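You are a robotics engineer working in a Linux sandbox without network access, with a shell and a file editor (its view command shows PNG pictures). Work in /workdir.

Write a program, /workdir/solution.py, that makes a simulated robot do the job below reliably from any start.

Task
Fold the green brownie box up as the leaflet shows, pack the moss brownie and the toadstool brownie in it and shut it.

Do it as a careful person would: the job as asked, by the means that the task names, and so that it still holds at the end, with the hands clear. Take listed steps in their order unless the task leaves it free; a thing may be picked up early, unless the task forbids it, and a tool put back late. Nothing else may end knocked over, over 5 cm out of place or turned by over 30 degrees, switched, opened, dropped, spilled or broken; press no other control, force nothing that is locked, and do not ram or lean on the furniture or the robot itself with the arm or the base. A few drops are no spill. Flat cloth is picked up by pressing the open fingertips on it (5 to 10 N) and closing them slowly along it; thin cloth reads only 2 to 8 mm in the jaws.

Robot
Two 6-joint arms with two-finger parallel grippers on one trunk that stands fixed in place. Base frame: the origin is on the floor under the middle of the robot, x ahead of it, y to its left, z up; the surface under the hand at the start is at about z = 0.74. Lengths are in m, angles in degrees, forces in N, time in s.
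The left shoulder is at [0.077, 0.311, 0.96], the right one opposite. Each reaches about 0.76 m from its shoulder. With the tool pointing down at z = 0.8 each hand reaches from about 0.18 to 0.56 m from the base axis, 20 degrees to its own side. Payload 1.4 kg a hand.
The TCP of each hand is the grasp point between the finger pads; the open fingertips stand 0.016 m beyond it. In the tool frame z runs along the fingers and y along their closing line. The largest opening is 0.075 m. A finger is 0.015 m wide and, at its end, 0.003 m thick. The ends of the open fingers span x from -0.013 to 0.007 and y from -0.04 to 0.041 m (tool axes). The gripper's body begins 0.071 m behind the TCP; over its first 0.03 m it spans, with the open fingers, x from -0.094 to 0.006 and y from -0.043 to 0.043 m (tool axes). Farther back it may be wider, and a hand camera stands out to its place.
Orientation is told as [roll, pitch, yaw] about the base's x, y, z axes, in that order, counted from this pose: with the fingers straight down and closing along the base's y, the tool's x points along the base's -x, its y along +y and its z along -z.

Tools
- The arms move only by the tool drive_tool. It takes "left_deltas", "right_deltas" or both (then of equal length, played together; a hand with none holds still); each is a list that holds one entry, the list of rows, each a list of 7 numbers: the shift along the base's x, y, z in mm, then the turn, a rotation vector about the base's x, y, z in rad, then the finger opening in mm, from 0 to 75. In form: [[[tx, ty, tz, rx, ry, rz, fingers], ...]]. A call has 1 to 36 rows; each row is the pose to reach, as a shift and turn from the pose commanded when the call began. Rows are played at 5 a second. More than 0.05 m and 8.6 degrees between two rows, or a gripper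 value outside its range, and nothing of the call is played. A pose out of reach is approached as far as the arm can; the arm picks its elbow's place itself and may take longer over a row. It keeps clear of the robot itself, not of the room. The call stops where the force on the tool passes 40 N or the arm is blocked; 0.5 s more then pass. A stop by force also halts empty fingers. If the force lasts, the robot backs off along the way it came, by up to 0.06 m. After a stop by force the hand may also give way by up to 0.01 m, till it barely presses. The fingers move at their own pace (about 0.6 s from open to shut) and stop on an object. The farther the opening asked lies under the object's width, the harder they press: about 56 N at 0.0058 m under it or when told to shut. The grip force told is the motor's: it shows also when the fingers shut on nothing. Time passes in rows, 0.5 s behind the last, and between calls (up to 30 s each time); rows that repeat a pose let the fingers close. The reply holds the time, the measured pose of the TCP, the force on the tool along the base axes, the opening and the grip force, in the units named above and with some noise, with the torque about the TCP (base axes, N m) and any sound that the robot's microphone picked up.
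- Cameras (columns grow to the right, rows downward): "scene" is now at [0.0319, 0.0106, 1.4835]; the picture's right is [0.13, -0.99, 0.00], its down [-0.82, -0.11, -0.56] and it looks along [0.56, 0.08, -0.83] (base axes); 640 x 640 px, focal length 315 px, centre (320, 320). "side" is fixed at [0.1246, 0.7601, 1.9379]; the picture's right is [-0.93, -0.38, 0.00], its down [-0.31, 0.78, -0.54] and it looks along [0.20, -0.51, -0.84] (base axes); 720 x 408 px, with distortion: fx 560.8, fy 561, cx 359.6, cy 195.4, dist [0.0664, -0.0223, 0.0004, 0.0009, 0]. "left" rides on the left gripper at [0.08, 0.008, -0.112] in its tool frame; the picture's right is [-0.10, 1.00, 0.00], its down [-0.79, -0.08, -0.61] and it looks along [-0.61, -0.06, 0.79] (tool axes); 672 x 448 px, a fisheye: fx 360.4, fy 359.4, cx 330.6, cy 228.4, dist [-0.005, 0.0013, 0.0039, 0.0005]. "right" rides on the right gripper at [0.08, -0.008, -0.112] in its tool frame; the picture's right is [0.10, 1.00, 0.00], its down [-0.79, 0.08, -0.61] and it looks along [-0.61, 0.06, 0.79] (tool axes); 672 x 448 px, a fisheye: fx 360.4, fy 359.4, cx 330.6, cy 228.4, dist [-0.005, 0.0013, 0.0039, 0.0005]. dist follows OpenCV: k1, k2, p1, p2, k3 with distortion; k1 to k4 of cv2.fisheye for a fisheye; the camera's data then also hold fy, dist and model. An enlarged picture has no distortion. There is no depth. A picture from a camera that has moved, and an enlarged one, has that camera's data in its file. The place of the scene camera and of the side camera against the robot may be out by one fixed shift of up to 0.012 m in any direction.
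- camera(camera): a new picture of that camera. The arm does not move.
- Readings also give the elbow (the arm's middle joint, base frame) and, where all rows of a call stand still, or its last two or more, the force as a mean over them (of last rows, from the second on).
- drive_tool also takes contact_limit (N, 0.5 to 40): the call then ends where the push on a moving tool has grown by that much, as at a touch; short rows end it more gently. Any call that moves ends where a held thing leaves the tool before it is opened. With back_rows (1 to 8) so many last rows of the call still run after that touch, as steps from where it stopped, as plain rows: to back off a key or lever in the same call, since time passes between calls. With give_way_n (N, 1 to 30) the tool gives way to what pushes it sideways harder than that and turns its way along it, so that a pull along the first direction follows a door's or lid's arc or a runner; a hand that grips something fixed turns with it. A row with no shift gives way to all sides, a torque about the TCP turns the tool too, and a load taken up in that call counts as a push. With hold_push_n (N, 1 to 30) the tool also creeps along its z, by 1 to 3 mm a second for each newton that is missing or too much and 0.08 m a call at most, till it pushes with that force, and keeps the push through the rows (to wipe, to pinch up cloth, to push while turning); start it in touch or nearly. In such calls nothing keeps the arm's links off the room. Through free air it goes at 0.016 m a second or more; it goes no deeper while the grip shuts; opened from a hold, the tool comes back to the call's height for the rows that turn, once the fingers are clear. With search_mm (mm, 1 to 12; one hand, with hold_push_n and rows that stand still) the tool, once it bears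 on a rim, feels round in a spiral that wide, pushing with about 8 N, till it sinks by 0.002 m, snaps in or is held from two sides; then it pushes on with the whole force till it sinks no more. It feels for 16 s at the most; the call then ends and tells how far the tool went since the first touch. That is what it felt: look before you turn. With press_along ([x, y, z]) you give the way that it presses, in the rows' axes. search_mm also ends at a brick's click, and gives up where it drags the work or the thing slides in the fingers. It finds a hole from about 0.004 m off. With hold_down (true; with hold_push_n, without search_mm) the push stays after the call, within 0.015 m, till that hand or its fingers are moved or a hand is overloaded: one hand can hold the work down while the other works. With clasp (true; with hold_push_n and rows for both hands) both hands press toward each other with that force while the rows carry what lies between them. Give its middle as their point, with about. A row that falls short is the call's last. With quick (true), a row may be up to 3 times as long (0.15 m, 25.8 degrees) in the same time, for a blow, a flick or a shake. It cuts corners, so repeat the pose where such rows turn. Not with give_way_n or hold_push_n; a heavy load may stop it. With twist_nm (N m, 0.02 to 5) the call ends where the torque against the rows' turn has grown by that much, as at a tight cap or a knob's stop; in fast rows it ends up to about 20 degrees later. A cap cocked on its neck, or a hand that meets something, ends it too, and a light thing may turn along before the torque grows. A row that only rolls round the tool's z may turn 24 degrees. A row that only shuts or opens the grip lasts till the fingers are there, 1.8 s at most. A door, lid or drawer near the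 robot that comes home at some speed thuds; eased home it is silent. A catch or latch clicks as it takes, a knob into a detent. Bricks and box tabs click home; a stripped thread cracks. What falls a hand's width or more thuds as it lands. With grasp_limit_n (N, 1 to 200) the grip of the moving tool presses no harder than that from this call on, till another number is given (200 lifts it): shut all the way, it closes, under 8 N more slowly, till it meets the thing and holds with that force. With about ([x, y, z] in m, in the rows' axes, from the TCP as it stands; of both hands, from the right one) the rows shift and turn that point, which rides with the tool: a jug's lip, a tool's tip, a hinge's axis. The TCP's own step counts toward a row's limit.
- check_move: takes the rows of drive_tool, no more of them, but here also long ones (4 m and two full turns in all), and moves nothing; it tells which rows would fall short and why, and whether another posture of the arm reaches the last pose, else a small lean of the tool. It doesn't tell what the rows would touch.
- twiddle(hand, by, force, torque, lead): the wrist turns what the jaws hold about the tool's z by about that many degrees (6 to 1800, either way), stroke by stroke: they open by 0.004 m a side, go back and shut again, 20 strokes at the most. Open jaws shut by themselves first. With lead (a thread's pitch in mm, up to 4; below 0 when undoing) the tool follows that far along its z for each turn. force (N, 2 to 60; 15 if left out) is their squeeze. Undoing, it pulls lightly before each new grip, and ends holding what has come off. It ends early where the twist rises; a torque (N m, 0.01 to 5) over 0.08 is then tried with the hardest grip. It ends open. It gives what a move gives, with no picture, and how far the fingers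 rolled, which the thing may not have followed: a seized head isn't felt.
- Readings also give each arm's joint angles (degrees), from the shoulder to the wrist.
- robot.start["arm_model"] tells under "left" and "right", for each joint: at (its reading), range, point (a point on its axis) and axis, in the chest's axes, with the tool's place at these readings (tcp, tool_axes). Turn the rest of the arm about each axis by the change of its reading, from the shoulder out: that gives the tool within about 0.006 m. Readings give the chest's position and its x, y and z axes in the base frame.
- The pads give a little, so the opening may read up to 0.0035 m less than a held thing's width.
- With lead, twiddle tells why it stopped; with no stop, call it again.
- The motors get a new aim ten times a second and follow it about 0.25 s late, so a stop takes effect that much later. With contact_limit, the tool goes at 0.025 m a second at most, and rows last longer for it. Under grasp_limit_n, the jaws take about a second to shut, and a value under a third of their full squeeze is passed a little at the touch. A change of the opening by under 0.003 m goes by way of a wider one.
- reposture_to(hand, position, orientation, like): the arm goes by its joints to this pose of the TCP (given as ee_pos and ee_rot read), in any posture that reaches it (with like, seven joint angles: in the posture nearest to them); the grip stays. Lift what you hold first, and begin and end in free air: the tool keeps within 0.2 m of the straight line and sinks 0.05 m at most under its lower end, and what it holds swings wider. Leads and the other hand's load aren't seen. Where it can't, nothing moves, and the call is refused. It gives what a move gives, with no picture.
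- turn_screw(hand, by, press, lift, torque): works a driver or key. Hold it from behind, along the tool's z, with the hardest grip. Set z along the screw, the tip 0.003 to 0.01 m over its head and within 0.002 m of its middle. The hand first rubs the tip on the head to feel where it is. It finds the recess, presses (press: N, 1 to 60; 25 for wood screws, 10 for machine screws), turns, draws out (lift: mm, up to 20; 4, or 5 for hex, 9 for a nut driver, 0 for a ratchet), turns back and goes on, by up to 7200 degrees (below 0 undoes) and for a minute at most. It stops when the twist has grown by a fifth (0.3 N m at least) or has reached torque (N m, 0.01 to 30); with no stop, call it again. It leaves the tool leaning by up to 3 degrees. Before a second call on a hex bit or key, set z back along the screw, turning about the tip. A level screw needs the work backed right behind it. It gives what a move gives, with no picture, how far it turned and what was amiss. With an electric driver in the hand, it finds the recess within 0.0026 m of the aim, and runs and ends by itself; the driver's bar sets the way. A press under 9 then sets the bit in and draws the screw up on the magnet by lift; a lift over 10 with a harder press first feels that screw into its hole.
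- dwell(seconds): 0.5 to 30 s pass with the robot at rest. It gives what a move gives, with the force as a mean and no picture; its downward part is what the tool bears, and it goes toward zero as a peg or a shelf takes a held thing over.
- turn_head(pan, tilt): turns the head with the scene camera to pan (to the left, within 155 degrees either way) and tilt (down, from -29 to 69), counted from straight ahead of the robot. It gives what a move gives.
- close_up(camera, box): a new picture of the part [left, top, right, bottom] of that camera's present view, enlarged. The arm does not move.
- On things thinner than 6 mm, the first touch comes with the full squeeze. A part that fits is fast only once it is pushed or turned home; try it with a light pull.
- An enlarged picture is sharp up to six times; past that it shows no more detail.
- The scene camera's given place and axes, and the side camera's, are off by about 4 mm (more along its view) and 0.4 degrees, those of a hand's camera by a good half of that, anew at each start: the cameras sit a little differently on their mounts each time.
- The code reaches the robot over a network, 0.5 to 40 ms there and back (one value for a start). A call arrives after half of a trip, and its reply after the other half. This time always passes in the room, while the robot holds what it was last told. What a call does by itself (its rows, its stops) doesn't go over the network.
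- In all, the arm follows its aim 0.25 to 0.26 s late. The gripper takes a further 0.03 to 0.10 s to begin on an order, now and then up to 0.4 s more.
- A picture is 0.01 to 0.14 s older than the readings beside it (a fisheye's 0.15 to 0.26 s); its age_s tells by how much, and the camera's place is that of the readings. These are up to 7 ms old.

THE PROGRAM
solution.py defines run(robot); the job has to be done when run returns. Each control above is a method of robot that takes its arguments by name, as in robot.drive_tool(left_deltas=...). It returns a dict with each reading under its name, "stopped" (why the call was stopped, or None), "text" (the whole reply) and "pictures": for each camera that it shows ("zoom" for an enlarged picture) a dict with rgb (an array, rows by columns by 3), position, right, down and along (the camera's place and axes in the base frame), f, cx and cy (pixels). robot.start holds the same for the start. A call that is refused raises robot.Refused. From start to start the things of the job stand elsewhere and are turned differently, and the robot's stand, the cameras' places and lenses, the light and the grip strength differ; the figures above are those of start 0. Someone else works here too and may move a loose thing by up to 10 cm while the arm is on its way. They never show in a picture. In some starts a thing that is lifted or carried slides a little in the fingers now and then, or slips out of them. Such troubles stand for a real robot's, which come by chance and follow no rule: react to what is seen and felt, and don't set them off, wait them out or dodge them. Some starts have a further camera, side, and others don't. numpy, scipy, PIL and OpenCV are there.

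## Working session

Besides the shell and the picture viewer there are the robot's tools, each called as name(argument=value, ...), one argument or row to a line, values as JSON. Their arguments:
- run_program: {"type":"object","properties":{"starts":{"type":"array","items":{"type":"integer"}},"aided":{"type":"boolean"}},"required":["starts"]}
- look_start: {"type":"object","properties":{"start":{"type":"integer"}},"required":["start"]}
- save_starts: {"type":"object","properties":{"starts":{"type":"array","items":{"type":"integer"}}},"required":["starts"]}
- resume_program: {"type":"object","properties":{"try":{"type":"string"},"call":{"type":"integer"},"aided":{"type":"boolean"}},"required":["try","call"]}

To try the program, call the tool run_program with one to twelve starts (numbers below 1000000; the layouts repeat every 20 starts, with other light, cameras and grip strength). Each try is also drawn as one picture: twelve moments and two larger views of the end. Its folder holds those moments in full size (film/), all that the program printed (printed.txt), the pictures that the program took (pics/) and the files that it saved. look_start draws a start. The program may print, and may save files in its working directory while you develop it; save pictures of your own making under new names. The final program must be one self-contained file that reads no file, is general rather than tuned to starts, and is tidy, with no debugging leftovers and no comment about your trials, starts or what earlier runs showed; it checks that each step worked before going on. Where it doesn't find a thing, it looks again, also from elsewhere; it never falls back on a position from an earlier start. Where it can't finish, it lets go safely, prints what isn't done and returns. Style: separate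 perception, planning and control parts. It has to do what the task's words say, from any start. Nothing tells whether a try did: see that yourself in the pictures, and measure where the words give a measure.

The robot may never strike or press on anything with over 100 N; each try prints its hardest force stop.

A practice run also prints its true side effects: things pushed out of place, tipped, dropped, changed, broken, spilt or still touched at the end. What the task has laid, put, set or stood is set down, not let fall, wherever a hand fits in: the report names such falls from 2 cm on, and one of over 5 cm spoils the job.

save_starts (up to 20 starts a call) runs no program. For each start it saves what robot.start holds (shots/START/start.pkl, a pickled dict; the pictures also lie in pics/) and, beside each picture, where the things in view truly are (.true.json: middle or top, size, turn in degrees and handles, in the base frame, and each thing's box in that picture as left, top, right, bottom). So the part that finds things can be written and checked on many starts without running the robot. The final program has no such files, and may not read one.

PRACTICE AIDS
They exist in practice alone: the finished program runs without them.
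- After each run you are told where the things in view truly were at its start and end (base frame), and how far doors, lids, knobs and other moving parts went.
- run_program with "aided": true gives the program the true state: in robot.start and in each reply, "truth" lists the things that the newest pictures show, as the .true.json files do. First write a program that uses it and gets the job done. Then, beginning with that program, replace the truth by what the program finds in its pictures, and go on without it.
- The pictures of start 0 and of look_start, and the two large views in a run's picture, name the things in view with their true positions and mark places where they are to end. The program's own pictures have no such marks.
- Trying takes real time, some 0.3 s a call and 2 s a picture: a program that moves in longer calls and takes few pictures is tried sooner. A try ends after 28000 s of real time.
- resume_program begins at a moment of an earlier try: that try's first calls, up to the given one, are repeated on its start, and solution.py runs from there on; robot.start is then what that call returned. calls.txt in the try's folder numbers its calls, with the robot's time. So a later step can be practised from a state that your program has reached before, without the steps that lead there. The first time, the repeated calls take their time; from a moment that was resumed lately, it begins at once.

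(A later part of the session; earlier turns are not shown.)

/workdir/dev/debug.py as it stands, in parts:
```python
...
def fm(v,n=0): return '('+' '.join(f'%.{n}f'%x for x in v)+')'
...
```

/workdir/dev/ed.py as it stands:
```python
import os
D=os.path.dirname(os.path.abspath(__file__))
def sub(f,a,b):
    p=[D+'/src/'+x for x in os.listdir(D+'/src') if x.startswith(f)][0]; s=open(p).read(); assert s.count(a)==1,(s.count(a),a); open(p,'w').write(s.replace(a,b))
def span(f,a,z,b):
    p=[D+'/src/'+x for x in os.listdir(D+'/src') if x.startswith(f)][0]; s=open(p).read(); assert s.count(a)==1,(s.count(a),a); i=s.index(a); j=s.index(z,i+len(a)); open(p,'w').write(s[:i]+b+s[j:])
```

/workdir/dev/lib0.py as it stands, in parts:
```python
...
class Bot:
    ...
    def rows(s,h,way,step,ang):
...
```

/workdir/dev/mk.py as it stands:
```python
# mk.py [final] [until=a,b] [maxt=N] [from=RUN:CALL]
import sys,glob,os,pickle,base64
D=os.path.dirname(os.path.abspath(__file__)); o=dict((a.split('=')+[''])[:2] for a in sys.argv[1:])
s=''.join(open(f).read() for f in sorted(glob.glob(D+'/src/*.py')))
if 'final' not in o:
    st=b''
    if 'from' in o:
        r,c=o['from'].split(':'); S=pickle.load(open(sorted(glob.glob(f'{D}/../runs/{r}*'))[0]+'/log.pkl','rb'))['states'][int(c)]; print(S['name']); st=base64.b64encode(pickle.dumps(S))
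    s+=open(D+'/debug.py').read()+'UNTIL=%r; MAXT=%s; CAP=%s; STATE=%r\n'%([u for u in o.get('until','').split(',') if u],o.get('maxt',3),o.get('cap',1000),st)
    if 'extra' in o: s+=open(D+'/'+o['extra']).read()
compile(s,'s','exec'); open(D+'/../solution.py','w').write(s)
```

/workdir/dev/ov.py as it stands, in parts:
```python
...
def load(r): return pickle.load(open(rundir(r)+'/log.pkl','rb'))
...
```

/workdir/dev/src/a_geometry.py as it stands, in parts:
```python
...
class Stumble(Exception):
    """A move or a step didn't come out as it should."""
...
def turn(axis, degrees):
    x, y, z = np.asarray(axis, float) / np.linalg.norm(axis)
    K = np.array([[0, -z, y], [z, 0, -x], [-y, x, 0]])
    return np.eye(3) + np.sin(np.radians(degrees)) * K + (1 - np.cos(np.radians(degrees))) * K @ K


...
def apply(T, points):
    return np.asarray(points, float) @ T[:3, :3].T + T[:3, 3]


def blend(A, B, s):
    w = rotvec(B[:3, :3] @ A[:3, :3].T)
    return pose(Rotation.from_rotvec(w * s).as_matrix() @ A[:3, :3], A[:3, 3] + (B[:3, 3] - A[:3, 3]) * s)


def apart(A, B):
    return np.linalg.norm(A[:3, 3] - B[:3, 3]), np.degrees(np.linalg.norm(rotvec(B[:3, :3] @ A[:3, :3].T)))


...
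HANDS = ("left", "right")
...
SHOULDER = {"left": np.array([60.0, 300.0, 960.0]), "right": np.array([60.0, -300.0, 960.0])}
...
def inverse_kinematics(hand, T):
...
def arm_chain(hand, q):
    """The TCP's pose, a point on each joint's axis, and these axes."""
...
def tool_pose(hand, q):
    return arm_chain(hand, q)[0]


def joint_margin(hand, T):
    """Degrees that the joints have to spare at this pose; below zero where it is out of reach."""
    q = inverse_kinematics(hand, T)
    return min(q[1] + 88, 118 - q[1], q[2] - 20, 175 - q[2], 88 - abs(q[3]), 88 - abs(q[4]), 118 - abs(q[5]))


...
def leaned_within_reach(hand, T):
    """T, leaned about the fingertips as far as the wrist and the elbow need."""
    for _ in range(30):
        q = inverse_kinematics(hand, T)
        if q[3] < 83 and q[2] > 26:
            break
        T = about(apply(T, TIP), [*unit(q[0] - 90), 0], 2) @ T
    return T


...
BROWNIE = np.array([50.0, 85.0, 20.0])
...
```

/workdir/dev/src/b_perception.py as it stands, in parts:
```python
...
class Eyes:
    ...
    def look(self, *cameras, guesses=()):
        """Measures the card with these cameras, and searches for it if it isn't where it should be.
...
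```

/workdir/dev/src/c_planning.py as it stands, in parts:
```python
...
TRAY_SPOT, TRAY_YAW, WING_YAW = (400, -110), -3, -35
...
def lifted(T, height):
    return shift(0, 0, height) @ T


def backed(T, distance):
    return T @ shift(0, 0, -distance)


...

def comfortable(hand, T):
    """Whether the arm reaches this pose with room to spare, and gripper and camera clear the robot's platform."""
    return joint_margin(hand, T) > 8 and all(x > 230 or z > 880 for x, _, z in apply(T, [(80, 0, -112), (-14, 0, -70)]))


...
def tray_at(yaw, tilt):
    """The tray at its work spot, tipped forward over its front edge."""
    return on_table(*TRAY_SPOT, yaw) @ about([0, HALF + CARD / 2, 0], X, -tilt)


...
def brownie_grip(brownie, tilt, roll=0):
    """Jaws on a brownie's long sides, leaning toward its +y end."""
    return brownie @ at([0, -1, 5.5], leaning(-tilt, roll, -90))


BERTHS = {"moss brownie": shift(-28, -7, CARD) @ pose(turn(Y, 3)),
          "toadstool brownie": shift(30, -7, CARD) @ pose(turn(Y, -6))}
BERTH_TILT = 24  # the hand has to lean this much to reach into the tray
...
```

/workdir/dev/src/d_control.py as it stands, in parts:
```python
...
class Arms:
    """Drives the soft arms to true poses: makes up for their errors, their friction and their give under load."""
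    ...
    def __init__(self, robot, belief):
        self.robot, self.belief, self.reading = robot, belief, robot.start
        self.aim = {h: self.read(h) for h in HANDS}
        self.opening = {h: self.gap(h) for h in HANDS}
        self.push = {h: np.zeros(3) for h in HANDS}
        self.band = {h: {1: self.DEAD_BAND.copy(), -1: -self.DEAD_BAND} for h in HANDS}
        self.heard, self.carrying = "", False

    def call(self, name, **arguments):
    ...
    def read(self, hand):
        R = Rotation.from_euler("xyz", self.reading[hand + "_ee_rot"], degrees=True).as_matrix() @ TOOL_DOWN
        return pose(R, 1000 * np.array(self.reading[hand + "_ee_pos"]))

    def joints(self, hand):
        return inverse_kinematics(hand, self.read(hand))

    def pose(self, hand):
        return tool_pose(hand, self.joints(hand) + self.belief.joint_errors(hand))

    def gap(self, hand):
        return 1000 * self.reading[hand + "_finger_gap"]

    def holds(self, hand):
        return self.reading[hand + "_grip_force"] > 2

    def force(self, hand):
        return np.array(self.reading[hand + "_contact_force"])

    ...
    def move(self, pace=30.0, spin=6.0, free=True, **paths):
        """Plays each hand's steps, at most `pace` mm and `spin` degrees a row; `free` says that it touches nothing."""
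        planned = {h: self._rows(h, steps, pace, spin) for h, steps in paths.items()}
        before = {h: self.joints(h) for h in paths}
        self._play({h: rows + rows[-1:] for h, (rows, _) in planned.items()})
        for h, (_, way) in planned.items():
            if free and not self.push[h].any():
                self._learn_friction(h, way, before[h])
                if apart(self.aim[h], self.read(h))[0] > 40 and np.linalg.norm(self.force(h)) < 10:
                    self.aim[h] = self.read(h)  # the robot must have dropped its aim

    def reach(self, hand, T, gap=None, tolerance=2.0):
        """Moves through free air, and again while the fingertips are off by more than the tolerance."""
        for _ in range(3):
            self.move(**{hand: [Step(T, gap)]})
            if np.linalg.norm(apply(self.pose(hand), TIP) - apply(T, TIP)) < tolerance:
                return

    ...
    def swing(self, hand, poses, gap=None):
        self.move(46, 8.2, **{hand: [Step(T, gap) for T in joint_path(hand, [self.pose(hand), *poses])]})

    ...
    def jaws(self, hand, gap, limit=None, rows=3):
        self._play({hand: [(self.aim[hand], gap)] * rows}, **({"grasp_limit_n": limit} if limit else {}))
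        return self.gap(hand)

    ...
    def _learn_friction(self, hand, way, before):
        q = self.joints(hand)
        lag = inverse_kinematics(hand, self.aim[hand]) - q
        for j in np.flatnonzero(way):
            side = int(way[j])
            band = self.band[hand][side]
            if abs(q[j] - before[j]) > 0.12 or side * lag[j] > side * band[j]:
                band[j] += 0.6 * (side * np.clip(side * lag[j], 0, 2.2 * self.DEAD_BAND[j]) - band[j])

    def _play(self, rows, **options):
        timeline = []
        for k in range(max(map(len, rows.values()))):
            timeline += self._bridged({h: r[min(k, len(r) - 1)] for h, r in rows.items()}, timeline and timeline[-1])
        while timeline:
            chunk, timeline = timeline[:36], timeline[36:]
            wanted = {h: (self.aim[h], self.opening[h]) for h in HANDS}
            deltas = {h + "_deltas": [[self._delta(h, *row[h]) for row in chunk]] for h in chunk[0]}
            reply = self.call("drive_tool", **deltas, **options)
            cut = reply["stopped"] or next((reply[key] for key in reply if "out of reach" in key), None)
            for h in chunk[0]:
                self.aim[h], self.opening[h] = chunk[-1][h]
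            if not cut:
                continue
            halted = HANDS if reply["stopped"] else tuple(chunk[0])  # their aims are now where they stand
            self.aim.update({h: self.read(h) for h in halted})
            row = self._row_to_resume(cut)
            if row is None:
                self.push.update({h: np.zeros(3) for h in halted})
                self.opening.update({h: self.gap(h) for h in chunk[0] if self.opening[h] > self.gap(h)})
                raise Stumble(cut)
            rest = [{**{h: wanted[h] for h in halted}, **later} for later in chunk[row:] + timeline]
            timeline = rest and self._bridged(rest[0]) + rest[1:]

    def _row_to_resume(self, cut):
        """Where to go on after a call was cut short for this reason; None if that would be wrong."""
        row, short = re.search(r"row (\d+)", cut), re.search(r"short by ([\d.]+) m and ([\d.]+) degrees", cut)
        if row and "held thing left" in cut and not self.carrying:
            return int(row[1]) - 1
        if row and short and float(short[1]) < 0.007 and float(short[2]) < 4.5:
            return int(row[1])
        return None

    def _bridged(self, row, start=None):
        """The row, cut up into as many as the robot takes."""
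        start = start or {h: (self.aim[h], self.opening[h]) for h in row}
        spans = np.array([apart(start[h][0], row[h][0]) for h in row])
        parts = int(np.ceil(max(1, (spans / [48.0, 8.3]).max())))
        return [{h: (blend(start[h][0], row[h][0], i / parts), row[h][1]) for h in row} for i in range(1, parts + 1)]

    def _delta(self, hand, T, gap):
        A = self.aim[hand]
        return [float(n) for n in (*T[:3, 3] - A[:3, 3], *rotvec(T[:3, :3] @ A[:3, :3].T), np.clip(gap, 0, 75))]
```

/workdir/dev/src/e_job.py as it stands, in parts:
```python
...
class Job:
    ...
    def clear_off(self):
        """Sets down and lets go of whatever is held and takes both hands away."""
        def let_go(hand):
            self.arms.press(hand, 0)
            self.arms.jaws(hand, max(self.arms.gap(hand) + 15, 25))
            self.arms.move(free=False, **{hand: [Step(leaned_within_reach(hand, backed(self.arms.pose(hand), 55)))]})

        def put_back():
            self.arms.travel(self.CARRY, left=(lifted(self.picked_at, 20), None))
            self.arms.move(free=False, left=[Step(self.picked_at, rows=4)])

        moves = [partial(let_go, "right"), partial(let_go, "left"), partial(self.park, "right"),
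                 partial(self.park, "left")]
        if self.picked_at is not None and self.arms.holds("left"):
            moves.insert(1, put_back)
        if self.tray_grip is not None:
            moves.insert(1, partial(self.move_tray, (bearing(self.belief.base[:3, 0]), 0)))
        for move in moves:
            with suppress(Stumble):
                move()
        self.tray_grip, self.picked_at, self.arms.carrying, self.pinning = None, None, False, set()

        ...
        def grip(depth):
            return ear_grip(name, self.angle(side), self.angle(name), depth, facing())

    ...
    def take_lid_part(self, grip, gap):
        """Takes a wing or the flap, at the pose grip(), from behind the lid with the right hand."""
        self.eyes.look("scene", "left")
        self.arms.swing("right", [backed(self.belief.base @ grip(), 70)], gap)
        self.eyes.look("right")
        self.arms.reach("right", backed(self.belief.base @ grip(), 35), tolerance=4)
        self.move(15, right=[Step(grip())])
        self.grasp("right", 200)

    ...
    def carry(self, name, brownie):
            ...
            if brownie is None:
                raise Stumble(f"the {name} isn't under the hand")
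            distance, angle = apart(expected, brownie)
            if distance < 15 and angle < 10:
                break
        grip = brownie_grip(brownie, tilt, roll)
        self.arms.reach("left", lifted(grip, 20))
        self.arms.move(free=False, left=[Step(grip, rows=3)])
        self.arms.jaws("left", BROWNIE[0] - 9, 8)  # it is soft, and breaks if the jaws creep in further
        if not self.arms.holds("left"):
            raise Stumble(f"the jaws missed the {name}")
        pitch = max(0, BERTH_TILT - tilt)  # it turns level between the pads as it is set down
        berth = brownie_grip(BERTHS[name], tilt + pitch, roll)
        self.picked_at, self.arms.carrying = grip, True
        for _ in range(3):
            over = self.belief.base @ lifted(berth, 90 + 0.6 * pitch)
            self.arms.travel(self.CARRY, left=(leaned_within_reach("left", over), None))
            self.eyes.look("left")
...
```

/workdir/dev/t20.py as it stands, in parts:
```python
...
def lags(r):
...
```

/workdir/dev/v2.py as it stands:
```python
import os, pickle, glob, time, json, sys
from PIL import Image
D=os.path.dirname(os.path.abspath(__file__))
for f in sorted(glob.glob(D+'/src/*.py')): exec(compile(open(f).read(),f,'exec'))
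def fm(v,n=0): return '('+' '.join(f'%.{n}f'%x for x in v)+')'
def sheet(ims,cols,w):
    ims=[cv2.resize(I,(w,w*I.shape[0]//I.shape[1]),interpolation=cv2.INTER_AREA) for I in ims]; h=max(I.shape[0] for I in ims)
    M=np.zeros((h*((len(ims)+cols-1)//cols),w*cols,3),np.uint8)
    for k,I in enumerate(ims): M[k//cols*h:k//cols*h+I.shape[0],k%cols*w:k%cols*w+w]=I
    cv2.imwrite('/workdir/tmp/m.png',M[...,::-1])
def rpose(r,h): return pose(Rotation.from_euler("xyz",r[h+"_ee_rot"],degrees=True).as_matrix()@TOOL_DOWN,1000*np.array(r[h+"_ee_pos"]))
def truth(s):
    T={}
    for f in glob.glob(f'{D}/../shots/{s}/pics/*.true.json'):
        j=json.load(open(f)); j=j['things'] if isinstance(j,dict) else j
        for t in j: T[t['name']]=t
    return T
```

```bash
cd /workdir/dev; cat > t21.py <<'E'
from ov import *
import re,os
def after(a,d): return pose(Rotation.from_rotvec(d[3:6]).as_matrix()@a[:3,:3],a[:3,3]+d[:3])
for r in sys.argv[1:]:
    L=load(r); aim=dict(L['states'][min(L['states'])]['arms']['aim']); seg={h:[['start',None,[]]] for h in HANDS}
    for n,name,k,rep,wh in L['calls']:
        if 'left_ee_pos' not in rep: continue
        rd={h:rpose(rep,h) for h in HANDS}; cut=next((rep[a] for a in rep if 'out of reach' in a),None)
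        for h in HANDS:
            if rep.get('stopped'): aim[h]=rd[h]; seg[h].append(['%d stop'%n,None,[]]); continue
            if h+'_deltas' not in k: continue
            ds=k[h+'_deltas'][0]
            if cut:
                i=int(re.search(r'row (\d+)',cut)[1]); rows=[aim[h]]+[after(aim[h],d) for d in ds]
                seg[h].append(['%d %s'%(n,cut[14:45]+cut[-24:]),[(rows[j]-rd[h])[:3,3] for j in (i-1,i,-1)],[]]); aim[h]=rd[h]; continue
            aim[h]=after(aim[h],ds[-1])
            q=inverse_kinematics(h,rd[h]); _,piv,ax=arm_chain(h,q)
            felt=-(np.cross(ax,rd[h][:3,3]-piv)@np.array(rep[h+'_contact_force'])/1000+ax@np.array(rep[h+'_moment']))/Arms.STIFFNESS
            if np.abs(felt[:3]).max()<2.5: seg[h][-1][2].append((tool_pose(h,q+felt*[.7,.8,.7,.3,.5,.7])-aim[h])[:3,3])
    for h in HANDS:
        if any(s[1] for s in seg[h]):
          for s in seg[h]:
            if len(s[2])>3 and (s[1] or s[0]=='start'): print(r[:3],r[9:],h[0],s[0],'n%d'%len(s[2]),'robot-mine',fm(np.median(s[2][:25],axis=0)),'pred',' '.join(fm(v) for v in s[1]) if s[1] else '')
E
python3 t21.py 054_start105 054_start134 054_start117 054_start118 054_start119 053_start102 053_start107 053_start111 053_start114 053_start117 | cut -c1-190
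```

```text
054 105 r start n15 robot-mine (-1 0 2) pred 
054 134 r start n14 robot-mine (-2 3 2) pred 
054 134 r 98 the arm would meet the robot's  0.02 m and 0.0 degrees) n65 robot-mine (-2 1 9) pred (5 0 -2) (7 0 20) (200 -5 -34)
054 117 l start n26 robot-mine (0 2 0) pred 
054 117 l 330 the arm can't take that pose fr0.011 m and 1.0 degrees) n42 robot-mine (-3 3 -7) pred (-2 2 -2) (10 4 -16) (10 4 -16)
054 118 r start n51 robot-mine (-1 -0 3) pred 
054 118 r 191 the arm can't take that pose fry 0.0 m and 3.0 degrees) n16 robot-mine (8 -2 0) pred (6 -2 -1) (6 -2 -1) (6 -2 -1)
054 118 r 295 the arm can't take that pose fry 0.0 m and 3.0 degrees) n14 robot-mine (1 -1 -3) pred (4 -1 2) (4 -1 2) (4 -1 2)
054 119 r start n89 robot-mine (-1 1 4) pred 
054 119 r 279 : joint 4 at its end (1 is at t0.009 m and 2.0 degrees) n4 robot-mine (5 -0 2) pred (3 5 7) (2 -10 1) (2 -10 1)
054 119 r 304 : joint 4 at its end (1 is at t0.015 m and 7.0 degrees) n4 robot-mine (3 -0 0) pred (-0 -2 1) (12 -6 2) (12 -6 2)
054 119 r 329 : joint 4 at its end (1 is at t0.012 m and 7.0 degrees) n4 robot-mine (3 0 1) pred (0 -1 -1) (11 -4 -1) (23 -10 -1)
054 119 r 354 : joint 4 at its end (1 is at t0.013 m and 7.0 degrees) n4 robot-mine (2 2 1) pred (0 -3 2) (12 -7 2) (23 -13 1)
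054 119 r 381 joint 4 at its end (1 is at the0.011 m and 6.0 degrees) n4 robot-mine (3 -1 -0) pred (-2 0 1) (8 -5 0) (20 -11 -0)
054 119 r 408 joint 4 at its end (1 is at the0.014 m and 7.0 degrees) n4 robot-mine (0 1 -1) pred (-3 -0 1) (11 -8 2) (22 -14 1)
054 119 r 433 joint 4 at its end (1 is at the0.011 m and 6.0 degrees) n4 robot-mine (2 1 0) pred (-1 1 1) (10 -1 -0) (34 -12 -4)
054 119 r 458 joint 4 at its end (1 is at the0.009 m and 6.0 degrees) n8 robot-mine (-0 3 -2) pred (-0 -3 2) (11 -5 0) (35 -17 -3)
053 102 l start n25 robot-mine (1 -0 1) pred 
053 102 l 365 the arm would meet the robot's 0.009 m and 0.0 degrees) n7 robot-mine (1 -1 -0) pred (5 -0 2) (-2 3 -10) (-2 8 -25)
053 102 l 389 the arm would meet the robot's 0.007 m and 0.0 degrees) n9 robot-mine (-2 1 -2) pred (-4 2 -3) (-4 2 -10) (-4 2 -23)
053 102 l 419 the arm would meet the robot's 0.006 m and 0.0 degrees) n9 robot-mine (-2 1 -2) pred (1 -1 -1) (1 -1 -8) (1 -1 -22)
053 102 l 445 the arm would meet the robot's  0.01 m and 0.0 degrees) n7 robot-mine (3 -0 0) pred (8 -3 6) (0 0 -7) (1 1 -21)
053 102 l 469 the arm would meet the robot's 0.008 m and 3.0 degrees) n11 robot-mine (-6 1 -2) pred (-7 -0 -4) (-5 3 -10) (-5 3 -24)
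053 102 l 501 the arm would meet the robot's 0.007 m and 0.0 degrees) n6 robot-mine (-4 5 -4) pred (3 3 -4) (2 3 -11) (4 9 -25)
053 102 l 524 the arm would meet the robot's 0.004 m and 1.0 degrees) n8 robot-mine (2 4 -2) pred (2 -0 16) (5 -2 -3) (5 -2 -3)
053 107 r start n5 robot-mine (-4 2 1) pred 
053 107 r 16 the arm would meet the robot's 0.005 m and 0.0 degrees) n8 robot-mine (1 -4 -5) pred (2 -4 -8) (2 -4 -12) (2 -4 -12)
053 107 r 36 the arm would meet the robot's 0.004 m and 1.0 degrees) n8 robot-mine (-5 -5 -6) pred (-7 1 -1) (-7 2 -4) (-7 2 -4)
053 107 r 56 the arm would meet the robot's 0.004 m and 0.0 degrees) n8 robot-mine (-2 -8 -5) pred (8 1 2) (3 -5 -3) (3 -4 -7)
053 107 r 76 the arm would meet the robot's 0.005 m and 1.0 degrees) n7 robot-mine (-5 -7 -7) pred (-4 3 -1) (-6 1 -5) (-6 1 -5)
053 107 r 95 the arm would meet the robot's 0.007 m and 0.0 degrees) n7 robot-mine (-1 -3 -5) pred (2 -1 -2) (1 -2 -6) (1 -2 -6)
053 107 r 114 the arm would meet the robot's 0.003 m and 0.0 degrees) n13 robot-mine (-4 -7 -7) pred (-0 -2 1) (0 -2 -2) (1 -2 -6)
053 107 r 152 the arm would meet the robot's 0.006 m and 0.0 degrees) n8 robot-mine (-2 -9 -5) pred (2 0 -3) (2 0 -6) (2 0 -6)
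053 111 l start n23 robot-mine (1 -0 6) pred 
053 111 l 376 : the arm can't take that pose 0.012 m and 3.0 degrees) n105 robot-mine (-5 0 -5) pred (2 9 -1) (-10 -9 -2) (-11 -7 -19)
053 114 l start n26 robot-mine (1 0 1) pred 
053 114 l 341 the arm would meet the robot's 0.005 m and 0.0 degrees) n9 robot-mine (-2 5 -4) pred (1 5 -2) (1 5 -9) (-0 0 -17)
053 114 l 367 the arm would meet the robot's 0.005 m and 0.0 degrees) n9 robot-mine (-3 -1 -2) pred (-2 -6 2) (-3 -6 -4) (-2 0 -10)
053 114 l 393 the arm would meet the robot's  0.01 m and 3.0 degrees) n38 robot-mine (-0 4 -4) pred (3 4 1) (1 -3 -7) (0 -3 -13)
053 117 r start n44 robot-mine (-1 1 4) pred 
053 117 r 173 joint 6 at its end (1 is at the0.016 m and 1.0 degrees) n8 robot-mine (5 -4 -8) pred (21 -19 -14) (-4 6 3) (-44 -71 -20)
```

```bash
cd /workdir/dev; python3 - <<'E'
from t20 import *
import re
rows=[]
for r in ['054_start102','054_start109','054_start111','054_start121','054_start126','054_start107','054_start120']:
    for n,h,q,lag,felt,cut,moved,wh in lags(r):
        if moved and not cut: rows.append((apart(tool_pose(h,q+lag),tool_pose(h,q+felt*[.7,.8,.7,.3,.5,.7]))[0],apart(tool_pose(h,q+lag),tool_pose(h,q+felt*[.8,.8,.8,0,0,0]))[0],apart(tool_pose(h,q+lag),tool_pose(h,q))[0],np.abs(felt[:3]).max(),r,n,wh))
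A=np.array([x[:4] for x in rows]); fr=A[:,3]<2.5
for p in (50,90,99,99.8,100): print(p,fm(np.percentile(A[fr,:3],p,axis=0),1),fm(np.percentile(A[~fr,:3],p,axis=0),1))
for x in sorted([x for x in rows if x[3]<2.5],reverse=True)[:8]: print(fm(x[:4],1),x[4:])
E
```

```text
50 (7.3 6.9 8.6) (11.0 16.4 57.4)
90 (19.5 18.3 19.0) (29.4 32.0 80.0)
99 (37.3 37.2 35.2) (39.4 43.0 112.6)
99.8 (44.8 48.6 56.7) (45.5 45.5 120.1)
100 (47.4 57.4 65.8) (49.3 46.3 124.2)
(47.4 43.1 25.6 2.3) ('054_start111', 233, 'roll_wall:1467')
(46.0 41.7 21.0 2.4) ('054_start102', 217, 'roll_wall:1467')
(45.8 41.6 23.0 2.4) ('054_start111', 373, 'pack:1666>carry:1708')
(44.9 40.5 20.9 2.3) ('054_start120', 238, 'roll_wall:1467')
(44.2 57.4 65.8 2.4) ('054_start107', 17, 'loosen_side:1361>drag_blank:1352')
(43.1 39.2 25.3 1.9) ('054_start109', 280, 'roll_wall:1467')
(42.9 39.1 23.1 1.9) ('054_start121', 254, 'roll_wall:1467')
(42.2 37.7 26.6 2.2) ('054_start111', 270, 'fold_wing:1623>lead:1607')
```

```bash
cd /workdir/dev; python3 - <<'E'
from v2 import *
import v2
def pick(b,lim):
    if b[:3, 1] @ (SHOULDER["left"] - b[:3, 3]) < 0: b = b @ pose(turn(Z, 180))
    leans = [(tilt, roll) for tilt in range(-20, 48, 2) for roll in range(-15, 16, 3)]
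    for tilt, roll in sorted(leans, key=lambda lean: abs(lean[0] - BERTH_TILT) + 4 * abs(lean[1])):
        if all(comfortable("left", T) and inverse_kinematics('left',T)[2]>lim for T in [lifted(brownie_grip(b, tilt, roll), z) for z in (-6, 40)]): return tilt,roll
for st in range(20):
    T=truth(st); o=''
    for n in BERTHS:
        b=pose(turn(Z,T[n]['yaw']),np.array(T[n]['centre'])*1000-[0,0,10]); o+='  %s r%.0f %s %s'%(fm(b[:2,3]),np.hypot(*(b[:2,3]-SHOULDER['left'][:2])),pick(b,28),pick(b,40))
    print(st,'yaw%.0f'%(T[n]['yaw']%180),o)
for tilt in (24,34,44):
  for nm in BERTHS:
    T=tray_at(TRAY_YAW,0)@brownie_grip(BERTHS[nm],tilt); print(tilt,nm,[fm(inverse_kinematics('left',lifted(T,z))) for z in (0,26,90)])
E
```

```text
0 yaw67   (554 136) r521 (24, 0) (24, 0)  (664 89) r640 (36, 0) (38, 0)
1 yaw67   (402 192) r359 (24, 0) (24, 0)  (513 146) r478 (24, 0) (24, 0)
2 yaw87   (259 208) r219 (-4, 0) (-4, 0)  (379 202) r334 (24, 0) (24, 0)
3 yaw101   (385 184) r345 (24, 0) (24, 0)  (502 208) r451 (24, 0) (24, 0)
4 yaw71   (345 155) r320 (22, 0) (22, 0)  (459 117) r439 (24, 0) (24, 0)
5 yaw103   (467 325) r408 (24, 0) (24, 0)  (350 298) r290 (22, 0) (22, 0)
6 yaw60   (554 151) r516 (24, 0) (24, 0)  (658 92) r633 (36, 0) (38, 0)
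7 yaw108   (417 313) r357 (24, 0) (24, 0)  (303 275) r244 (-2, 0) (-2, 0)
8 yaw75   (344 172) r312 (20, 0) (20, 0)  (460 142) r430 (24, 0) (24, 0)
9 yaw79   (369 96) r370 (24, 0) (24, 0)  (487 73) r484 (24, 0) (24, 0)
10 yaw91   (508 193) r461 (24, 0) (24, 0)  (388 190) r346 (24, 0) (24, 0)
11 yaw89   (406 136) r383 (24, 0) (24, 0)  (526 133) r495 (24, 0) (24, 0)
12 yaw73   (465 263) r407 (24, 0) (24, 0)  (350 298) r290 (24, 0) (24, 0)
13 yaw92   (452 139) r424 (24, 0) (24, 0)  (572 142) r536 (24, 0) (24, 0)
14 yaw100   (425 257) r368 (24, 0) (24, 0)  (307 237) r255 (-2, 0) (-2, 0)
15 yaw81   (519 138) r487 (24, 0) (24, 0)  (401 156) r370 (24, 0) (24, 0)
16 yaw95   (576 132) r543 (24, 0) (24, 0)  (457 122) r435 (24, 0) (24, 0)
17 yaw173   (553 45) r555 (34, 0) (30, -3)  (568 164) r526 (24, 0) (24, -3)
18 yaw84   (597 188) r549 (24, 0) (24, 0)  (478 199) r430 (24, 0) (24, 0)
19 yaw107   (554 114) r528 (24, 0) (24, 0)  (440 79) r440 (24, 0) (24, 0)
24 moss brownie ['(-50 59 66 39 -18 -40)', '(-50 57 65 43 -18 -40)', '(-50 53 57 54 -18 -40)']
24 toadstool brownie ['(-48 63 59 37 -13 -44)', '(-48 61 58 41 -13 -44)', '(-48 57 49 52 -13 -44)']
34 moss brownie ['(-47 53 81 23 -26 -39)', '(-47 50 80 27 -26 -39)', '(-47 45 74 38 -26 -39)']
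34 toadstool brownie ['(-45 57 74 21 -21 -45)', '(-45 54 73 25 -21 -45)', '(-45 49 67 36 -21 -45)']
44 moss brownie ['(-45 50 92 7 -33 -38)', '(-45 46 92 11 -33 -38)', '(-45 40 88 22 -33 -38)']
44 toadstool brownie ['(-42 54 85 6 -29 -44)', '(-42 51 84 10 -29 -44)', '(-42 44 80 21 -29 -44)']
```

```bash
cd /workdir/dev; python3 - <<'E'
from ed import *
sub('a','q[2] - 20, 175','q[2] - 34, 175')
sub('a','if q[3] < 83 and q[2] > 26:','if q[3] < 83 and q[2] > 38:')
sub('c','''def comfortable(hand, T):
    """Whether the arm reaches this pose with room to spare, and gripper and camera clear the robot's platform."""
    return joint_margin(hand, T) > 8 and all(x > 230 or z > 880 for x, _, z in apply(T, [(80, 0, -112), (-14, 0, -70)]))
''','''def comfortable(hand, T, spare=8):
    """Whether the arm reaches this pose with degrees to spare, and gripper and camera clear the robot's platform."""
    clear = all(x > 222 + spare or z > 880 for x, _, z in apply(T, [(80, 0, -112), (-14, 0, -70)]))
    return clear and joint_margin(hand, T) > spare
''')
sub('c','''    for tilt, roll in sorted(leans, key=lambda lean: abs(lean[0] - BERTH_TILT) + 4 * abs(lean[1])):
        if all(comfortable("left", lifted(brownie_grip(brownie, tilt, roll), z)) for z in (-6, 40)):
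            return brownie, tilt, roll
''','''    leans.sort(key=lambda lean: abs(lean[0] - BERTH_TILT) + 4 * abs(lean[1]))
    for spare in (8, 0):
        for tilt, roll in leans:
            if all(comfortable("left", lifted(brownie_grip(brownie, tilt, roll), z), spare) for z in (-6, 40)):
                return brownie, tilt, roll
''')
sub('c','range(-15, 16, 3)]','range(-21, 22, 3)]')
sub('d','''        self.heard, self.carrying = "", False
''','''        self.adrift = set()  # hands whose aims the robot has cut short by more than a little
        self.heard, self.carrying = "", False
''')
sub('d','''        return self.reading[hand + "_grip_force"] > 2
''','''        return self.gap(hand) > 30 and self.reading[hand + "_grip_force"] > 0.8
''')
sub('d','def holds(self, hand):','def holds_brownie(self, hand):')
sub('d','''                self._learn_friction(h, way, before[h])
                if apart(self.aim[h], self.read(h))[0] > 40 and np.linalg.norm(self.force(h)) < 10:
                    self.aim[h] = self.read(h)  # the robot must have dropped its aim
''','''                self._learn_friction(h, way, before[h])
''')
sub('d','''        q = self.joints(hand)
        lag = inverse_kinematics(hand, self.aim[hand]) - q
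''','''        q = self.joints(hand)
        if hand in self.adrift:
            self.adrift.remove(hand)
            self.aim[hand] = tool_pose(hand, q + self.band[hand][1] * (way > 0) + self.band[hand][-1] * (way < 0))
        lag = inverse_kinematics(hand, self.aim[hand]) - q
''')
span('d','    def _play(self, rows','    def _bridged(','''    def _play(self, rows, **options):
        timeline = []
        for k in range(max(map(len, rows.values()))):
            timeline += self._bridged({h: r[min(k, len(r) - 1)] for h, r in rows.items()}, timeline and timeline[-1])
        while timeline:
            chunk, timeline = timeline[:36], timeline[36:]
            start = {h: (self.aim[h], self.opening[h]) for h in HANDS}
            deltas = {h + "_deltas": [[self._delta(h, *row[h]) for row in chunk]] for h in chunk[0]}
            reply = self.call("drive_tool", **deltas, **options)
            for h in chunk[0]:
                self.aim[h], self.opening[h] = chunk[-1][h]
            if reply["stopped"]:
                timeline = self._after_stop(reply["stopped"], start, chunk + timeline)
            elif cut := next((reply[key] for key in reply if "out of reach" in key), None):
                timeline = self._after_shortfall(cut, start, chunk + timeline)

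    def _after_stop(self, why, start, rows):
        """A stop leaves both aims where the hands stand. Gives the rows to go on with, if it was a false alarm."""
        self.aim, self.adrift = {h: self.read(h) for h in HANDS}, set()
        row = re.search(r"row (\\d+)", why)
        if self.carrying or not row or "held thing left" not in why:
            self.push = {h: np.zeros(3) for h in HANDS}
            self._give_up(why, rows[0])
        rest = [{**start, **later} for later in rows[int(row[1]) - 1:]]
        return self._bridged(rest[0]) + rest[1:]

    def _after_shortfall(self, why, start, rows):
        """A row out of reach ends the call on the way to it. Gives the rows to go on with, if little was missing."""
        told = re.search(r"row (\\d+).*short by ([\\d.]+) m and ([\\d.]+) degrees", why)
        row, distance, angle = (int(told[1]), 1000 * float(told[2]), float(told[3])) if told else (1, np.inf, np.inf)
        for h, (missed, _) in rows[row - 1].items():
            last = [start, *rows][row - 1][h][0]
            self.aim[h] = blend(missed, last, min(1, distance / max(1, apart(missed, last)[0])))
        if distance > 7 or angle > 5:
            self.adrift.update(rows[0])
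            self._give_up(why, rows[0])
        return rows[row:] and self._bridged(rows[row]) + rows[row + 1:]

    def _give_up(self, why, hands):
        self.opening.update({h: self.gap(h) for h in hands if self.opening[h] > self.gap(h)})
        raise Stumble(why)

''')
s=open('src/e_job.py').read().replace('self.arms.holds("left")','self.arms.holds_brownie("left")'); open('src/e_job.py','w').write(s)
sub('e','''        self.arms.jaws("left", BROWNIE[0] - 9, 8)  # it is soft, and breaks if the jaws creep in further
''','''        self.arms.jaws("left", 0, 3, rows=5)  # it is soft, and breaks at some 9 N
''')
sub('e','''        self.arms.swing("right", [backed(self.belief.base @ grip(), 70)], gap)
        self.eyes.look("right")
        self.arms.reach("right", backed(self.belief.base @ grip(), 35), tolerance=4)
''','''        self.arms.swing("right", [leaned_within_reach("right", backed(self.belief.base @ grip(), 70))], gap)
        self.eyes.look("right")
        self.arms.reach("right", leaned_within_reach("right", backed(self.belief.base @ grip(), 35)), tolerance=4)
''')
E
sed -n '/def _play/,$p' src/d_control.py | head -20; grep -h -o "stopped in row [0-9]* ([a-z ]*): [a-z ]\{10,45\}" ../runs/0[45]*/log.txt | sed 's/row [0-9]*//' | sort | uniq -c; grep -h ' stopped ' ../runs/0[45]*/log.txt | grep -v 'stopped in row' | cut -c1-150 | head
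```

```text
    def _play(self, rows, **options):
        timeline = []
        for k in range(max(map(len, rows.values()))):
            timeline += self._bridged({h: r[min(k, len(r) - 1)] for h, r in rows.items()}, timeline and timeline[-1])
        while timeline:
            chunk, timeline = timeline[:36], timeline[36:]
            start = {h: (self.aim[h], self.opening[h]) for h in HANDS}
            deltas = {h + "_deltas": [[self._delta(h, *row[h]) for row in chunk]] for h in chunk[0]}
            reply = self.call("drive_tool", **deltas, **options)
            for h in chunk[0]:
                self.aim[h], self.opening[h] = chunk[-1][h]
            if reply["stopped"]:
                timeline = self._after_stop(reply["stopped"], start, chunk + timeline)
            elif cut := next((reply[key] for key in reply if "out of reach" in key), None):
                timeline = self._after_shortfall(cut, start, chunk + timeline)

    def _after_stop(self, why, start, rows):
        """A stop leaves both aims where the hands stand. Gives the rows to go on with, if it was a false alarm."""
        self.aim, self.adrift = {h: self.read(h) for h in HANDS}, set()
        row = re.search(r"row (\d+)", why)
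      6 stopped in  (left hand): the force on the tool passed its limit at 
     85 stopped in  (left hand): the held thing left the tool
     12 stopped in  (right hand): the force on the tool passed its limit at 
      2 stopped in  (right hand): the held thing left the tool
```

```bash
cd /workdir/dev; sed -n 282,311p src/e_job.py
python3 mk.py maxt=8 cap=1150; timeout 500 python3 dry.py 17 2>&1 | cut -c1-150 | tail -12
```

```text
        if self.off("left", wall_roller(150, 0))[2] > 18:
            raise Stumble("the inner wall didn't go over the ears")
        self.eyes.look("left", "scene")
        self.move(free=False, left=[Step(wall_grip(30), 24, rows=4)])
        self.arms.press("right", 0, 3)
        self.arms.jaws("right", 24, rows=2)
        self.move(right=[Step(backed(side_grip(28), 80))])
        self.belief.stir(4, 2, 0.6)

    def raise_wall(self):
        """Tips the tray back to get a finger under the inner wall, raises the wall and slides the tray to its spot."""
        first, roll = max(14, self.angle("front wall") - 10), self.angle(*self.FRONT[1:])
        flat, under = first < 15, wall_raiser(first, roll)
        if flat:
            self.drag_blank(BLANK_SPOTS["far side"])
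        if "left" in self.pinning:
            self.rise("left", 40)
        self.approach("right", side_grip(-15), 36)
        self.approach("left", shift(0, 35, 15) @ under.T, under.gap, 60 if flat else 150)
        self.move(right=[Step(side_grip(28))])
        self.grasp("right", 200)
        grip = inv(self.belief.base) @ self.arms.pose("right")
        tipped = about([0, -HALF, 0], X, 10 if flat else 0) @ grip
        self.move(free=False, right=[Step(tipped, rows=4)], left=[Step(shift(0, 32, 0) @ under.T, rows=4)])
        self.move(12, left=[under])
        self.move(free=False, right=[Step(grip, rows=3), Step(grip, push=-10 * Z, rows=4)])
        stroke = [wall_raiser(wall, roll, 2 if roll < 35 else 5) for wall in np.linspace(first, 86, 12)]
        self.move(14, free=False, left=stroke)
        stages = [blend(self.belief.base, tray_at(TRAY_YAW, 0), s) for s in np.linspace(0, 1, 12)]
        self.arms.move(free=False, right=[Step(B @ grip, push=-3 * Z) for B in stages],
fold the far front ear in    t 246 done=True joint 8@257 hands 47@257 body 76@253 card 99@253 table 99@253
fold the far back ear in     t 273 done=True joint 21@253 hands 124@253 body 113@260 card 99@253 table 99@253
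fold the near back ear in    t 299 done=True joint 26@254 hands 149@257 body 33@253 card 99@253 table 99@253
roll the front wall over     t 341 done=True joint 17@271 hands 17@287 body 30@271 card -1@273 table 99@271
click its tabs home          t 362 done=True joint 22@326 hands 67@326 body 70@331 card -1@333 table 99@326
fold the far wing up         t 416 done=True joint 10@446 hands 75@446 body 70@428 card -1@428 table 99@428
fold the near wing up        t 453 done=True joint 13@455 hands 148@455 body 40@438 card -1@436 table 99@432
fold the flap up             t 482 done=True joint 12@465 hands 48@467 body 52@465 card -1@463 table 99@463
pack the moss brownie        t 517 done=True joint 5@484 hands 191@478 body 70@478 card -1@484 table 99@478
pack the toadstool brownie   t 545 done=True joint 8@484 hands 221@485 body 75@480 card 4@484 table 99@480
tuck the lid in              t 578 done=True joint 14@543 hands 79@562 body 76@539 card -1@544 table 99@539
press the lid shut           t 611 done=True joint 22@603 hands 62@597 body 75@603 card -1@597 table 99@597
```

run_program(
  starts=[123,124,128,130,132,133,135,136,137,139,140,145],
  aided=true,
)

```text
start 123: the program ran to its end; ended at 695 s after 395 calls; force stops 0; side effects: none; picture: runs/056_start123/film.png
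truly, at the start (base frame, m): green brownie box middle [0.489, -0.118, 0.741], turned 151.0 degrees; moss brownie middle [0.385, 0.184, 0.758], turned -79.0 degrees; green brownie box inside top [0.489, -0.12, 0.743], turned 151.0 degrees; toadstool brownie middle [0.502, 0.208, 0.758], turned -79.0 degrees; wafer ridge roll middle [0.348, 0.47, 0.76], turned 0.0 degrees; green brownie box right back ear middle [0.352, -0.153, 0.741], turned to 0.0 degrees (shut 90.0, open 0.0); marble wafer board middle [0.348, 0.47, 0.748], turned -90.0 degrees; cottage door middle [0.458, 0.522, 0.775], turned -90.0 degrees; green brownie box back wall middle [0.439, -0.208, 0.741], turned to -0.0 degrees (shut 90.0, open 0.0); green brownie box right lid wing middle [0.31, -0.252, 0.741], turned to 0.0 degrees (shut 90.0, open 0.0); green brownie box right side middle [0.399, -0.068, 0.741], turned to -0.0 degrees (shut 90.0, open 0.0); green brownie box lid middle [0.391, -0.294, 0.741], turned to -0.0 degrees (shut 90.0, open 0.0); cottage fence middle [0.458, 0.425, 0.771], turned -90.0 degrees; forked fir half middle [0.508, 0.512, 0.788], turned -90.0 degrees; forked fir half middle [0.508, 0.408, 0.788], turned -90.0 degrees; fir drying rack middle [0.508, 0.46, 0.749], turned -90.0 degrees
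truly, at the end (base frame, m): green brownie box middle [0.407, -0.096, 0.741], turned -177.0 degrees; moss brownie middle [0.377, -0.114, 0.753], turned -174.0 degrees; green brownie box inside top [0.407, -0.097, 0.743], turned -177.0 degrees; toadstool brownie middle [0.437, -0.108, 0.753], turned -177.0 degrees; wafer ridge roll middle [0.348, 0.47, 0.76], turned 0.0 degrees; marble wafer board middle [0.348, 0.47, 0.748], turned -90.0 degrees; cottage fence middle [0.458, 0.425, 0.771], turned -90.0 degrees; cottage door middle [0.458, 0.522, 0.775], turned -90.0 degrees; forked fir half middle [0.508, 0.408, 0.788], turned -90.0 degrees; forked fir half middle [0.508, 0.512, 0.788], turned -90.0 degrees; fir drying rack middle [0.508, 0.46, 0.749], turned -90.0 degrees; pointed fir half middle [0.558, 0.408, 0.792], turned -90.0 degrees; green brownie box right back ear middle [0.369, -0.166, 0.772], turned to 89.5 degrees (shut 90.0, open 0.0); pointed fir half middle [0.558, 0.512, 0.792], turned -90.0 degrees; green brownie box back wall middle [0.41, -0.168, 0.773], turned to 88.2 degrees (shut 90.0, open 0.0); marble brownie board middle [0.444, 0.196, 0.744], turned -79.0 degrees
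truly, parts that move: green brownie box right back ear turns from 90 (shut) to 0 (open) degrees: 0 at the start, -77 to 153.3 on the way, 89.5 at the end; green brownie box back wall turns from 90 (shut) to 0 (open) degrees: -0 at the start, -1.9 to 90.4 on the way, 88.2 at the end; green brownie box right lid wing turns from 90 (shut) to 0 (open) degrees: 0 at the start, -0.5 to 158.8 on the way, 93.6 at the end; green brownie box right side turns from 90 (shut) to 0 (open) degrees: -0 at the start, -0 to 160.8 on the way, 91 at the end; green brownie box lid turns from 90 (shut) to 0 (open) degrees: -0 at the start, -1 to 94.8 on the way, 94.7 at the end; green brownie box lid flap turns from 90 (shut) to 0 (open) degrees: -0 at the start, -20.1 to 119.5 on the way, 85.2 at the end; green brownie box left lid wing turns from 90 (shut) to 0 (open) degrees: 0 at the start, -0.2 to 157.5 on the way, 93.1 at the end; green brownie box right front ear turns from 90 (shut) to 0 (open) degrees: -0 at the start, -77 to 151 on the way, 89.6 at the end
The box is folded, packed and shut.

start 124: the program ran to its end; ended at 691 s after 391 calls; force stops 0; side effects: none; picture: runs/056_start124/film.png
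truly, at the start (base frame, m): green brownie box middle [0.365, -0.176, 0.741], turned 171.0 degrees; moss brownie middle [0.345, 0.155, 0.758], turned -109.0 degrees; green brownie box inside top [0.364, -0.178, 0.743], turned 171.0 degrees; toadstool brownie middle [0.459, 0.117, 0.758], turned -109.0 degrees; green brownie box back wall middle [0.348, -0.278, 0.741], turned to -0.0 degrees (shut 90.0, open 0.0); marble brownie board middle [0.402, 0.136, 0.744], turned -109.0 degrees; green brownie box right back ear middle [0.247, -0.256, 0.741], turned to 0.0 degrees (shut 90.0, open 0.0); green brownie box left back ear middle [0.451, -0.289, 0.741], turned to 0.0 degrees (shut 90.0, open 0.0); green brownie box right side middle [0.263, -0.16, 0.741], turned to -0.0 degrees (shut 90.0, open 0.0); green brownie box left side middle [0.467, -0.193, 0.741], turned to -0.0 degrees (shut 90.0, open 0.0); green brownie box lid middle [0.333, -0.375, 0.741], turned to -0.0 degrees (shut 90.0, open 0.0); green brownie box inner wall middle [0.392, -0.006, 0.741], turned to -0.0 degrees (shut 90.0, open 0.0); green brownie box right lid wing middle [0.243, -0.364, 0.741], turned to 0.0 degrees (shut 90.0, open 0.0); green brownie box front wall middle [0.381, -0.074, 0.741], turned to -0.0 degrees (shut 90.0, open 0.0); green brownie box left lid wing middle [0.421, -0.393, 0.741], turned to 0.0 degrees (shut 90.0, open 0.0); green brownie box wall top middle [0.387, -0.04, 0.741], turned to -0.0 degrees (shut 90.0, open 0.0)
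truly, at the end (base frame, m): green brownie box middle [0.408, -0.099, 0.741], turned -179.0 degrees; moss brownie middle [0.378, -0.105, 0.753], turned -177.0 degrees; green brownie box inside top [0.408, -0.101, 0.743], turned -179.0 degrees; toadstool brownie middle [0.437, -0.107, 0.753], turned 180.0 degrees; wafer ridge roll middle [0.248, 0.42, 0.76], turned 0.0 degrees; cottage door middle [0.358, 0.472, 0.775], turned -90.0 degrees; marble wafer board middle [0.248, 0.42, 0.748], turned -90.0 degrees; cottage fence middle [0.358, 0.375, 0.771], turned -90.0 degrees; forked fir half middle [0.408, 0.462, 0.788], turned -90.0 degrees; forked fir half middle [0.408, 0.358, 0.788], turned -90.0 degrees; fir drying rack middle [0.408, 0.41, 0.749], turned -90.0 degrees; pointed fir half middle [0.458, 0.462, 0.792], turned -90.0 degrees; pointed fir half middle [0.458, 0.358, 0.792], turned -90.0 degrees; green brownie box right back ear middle [0.367, -0.168, 0.773], turned to 89.5 degrees (shut 90.0, open 0.0); green brownie box back wall middle [0.409, -0.171, 0.773], turned to 88.1 degrees (shut 90.0, open 0.0); green brownie box left back ear middle [0.451, -0.167, 0.773], turned to 89.5 degrees (shut 90.0, open 0.0)
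truly, parts that move: green brownie box back wall turns from 90 (shut) to 0 (open) degrees: -0 at the start, -2 to 90.4 on the way, 88.1 at the end; green brownie box right back ear turns from 90 (shut) to 0 (open) degrees: 0 at the start, -76.9 to 152.6 on the way, 89.5 at the end; green brownie box left back ear turns from 90 (shut) to 0 (open) degrees: 0 at the start, -73.7 to 150.3 on the way, 89.5 at the end; green brownie box right side turns from 90 (shut) to 0 (open) degrees: -0 at the start, -0 to 160.8 on the way, 90.7 at the end; green brownie box left side turns from 90 (shut) to 0 (open) degrees: -0 at the start, -0 to 159.8 on the way, 89.8 at the end; green brownie box lid turns from 90 (shut) to 0 (open) degrees: -0 at the start, -0.6 to 94.8 on the way, 94.7 at the end; green brownie box inner wall turns from 90 (shut) to 0 (open) degrees: -0 at the start, -0 to 108.4 on the way, 98.5 at the end; green brownie box right lid wing turns from 90 (shut) to 0 (open) degrees: 0 at the start, -0.6 to 158.5 on the way, 92.9 at the end
The box is folded, packed and shut.

start 128: the program ran to its end; ended at 615 s after 357 calls; force stops 1, the hardest at 40 N; side effects: none; picture: runs/056_start128/film.png
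truly, at the start (base frame, m): green brownie box middle [0.405, -0.176, 0.741], turned 158.0 degrees; moss brownie middle [0.344, 0.172, 0.758], turned -105.0 degrees; green brownie box inside top [0.405, -0.178, 0.743], turned 158.0 degrees; toadstool brownie middle [0.46, 0.142, 0.758], turned -105.0 degrees; cottage door middle [0.358, 0.472, 0.775], turned -90.0 degrees; forked fir half middle [0.408, 0.462, 0.788], turned -90.0 degrees; pointed fir half middle [0.458, 0.462, 0.792], turned -90.0 degrees; wafer ridge roll middle [0.248, 0.42, 0.76], turned 0.0 degrees; cottage fence middle [0.358, 0.375, 0.771], turned -90.0 degrees; fir drying rack middle [0.408, 0.41, 0.749], turned -90.0 degrees; marble wafer board middle [0.248, 0.42, 0.748], turned -90.0 degrees; forked fir half middle [0.408, 0.358, 0.788], turned -90.0 degrees; green brownie box lid flap middle [0.296, -0.449, 0.741], turned to -0.0 degrees (shut 90.0, open 0.0); pointed fir half middle [0.458, 0.358, 0.792], turned -90.0 degrees; green brownie box lid middle [0.331, -0.363, 0.741], turned to -0.0 degrees (shut 90.0, open 0.0); green brownie box right lid wing middle [0.246, -0.333, 0.741], turned to 0.0 degrees (shut 90.0, open 0.0)
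truly, at the end (base frame, m): green brownie box middle [0.374, -0.201, 0.742], turned 177.0 degrees; moss brownie middle [0.344, 0.172, 0.758], turned -105.0 degrees; green brownie box inside top [0.374, -0.203, 0.743], turned 177.0 degrees; toadstool brownie middle [0.46, 0.142, 0.758], turned -105.0 degrees; wafer ridge roll middle [0.248, 0.42, 0.76], turned 0.0 degrees; marble wafer board middle [0.248, 0.42, 0.748], turned -90.0 degrees; cottage door middle [0.358, 0.472, 0.775], turned -90.0 degrees; cottage fence middle [0.358, 0.375, 0.771], turned -90.0 degrees; green brownie box right lid wing middle [0.272, -0.401, 0.742], turned to 0.3 degrees (shut 90.0, open 0.0); forked fir half middle [0.408, 0.462, 0.788], turned -90.0 degrees; green brownie box lid flap middle [0.358, -0.495, 0.742], turned to 0.2 degrees (shut 90.0, open 0.0); forked fir half middle [0.408, 0.358, 0.788], turned -90.0 degrees; green brownie box lid middle [0.363, -0.402, 0.742], turned to -0.0 degrees (shut 90.0, open 0.0); fir drying rack middle [0.408, 0.41, 0.749], turned -90.0 degrees; green brownie box right back ear middle [0.276, -0.286, 0.772], turned to -41.7 degrees (shut 90.0, open 0.0); pointed fir half middle [0.458, 0.462, 0.792], turned -90.0 degrees
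truly, parts that move: green brownie box lid flap turns from 90 (shut) to 0 (open) degrees: -0 at the start, -0 to 0.2 on the way, 0.2 at the end; green brownie box lid turns from 90 (shut) to 0 (open) degrees: -0 at the start, -0.3 to 0.1 on the way, -0 at the end; green brownie box right lid wing turns from 90 (shut) to 0 (open) degrees: 0 at the start, 0 to 0.4 on the way, 0.3 at the end; green brownie box left lid wing turns from 90 (shut) to 0 (open) degrees: 0 at the start, 0 to 0.4 on the way, 0.3 at the end; green brownie box right back ear turns from 90 (shut) to 0 (open) degrees: 0 at the start, -76.9 to 0.3 on the way, -41.7 at the end; green brownie box back wall turns from 90 (shut) to 0 (open) degrees: -0 at the start, -2.6 to 1.3 on the way, 0 at the end; green brownie box right side turns from 90 (shut) to 0 (open) degrees: -0 at the start, -0 to 160.8 on the way, 86.4 at the end; green brownie box left back ear turns from 90 (shut) to 0 (open) degrees: 0 at the start, -74.9 to 0.3 on the way, -39 at the end
Trying to fold the far front ear in: the right jaws closed to 6.1 mm
Trying to fold the far side up: stopped in row 9 (left hand): the arm was blocked (hand on something outside); the commanded pose is now the measured one
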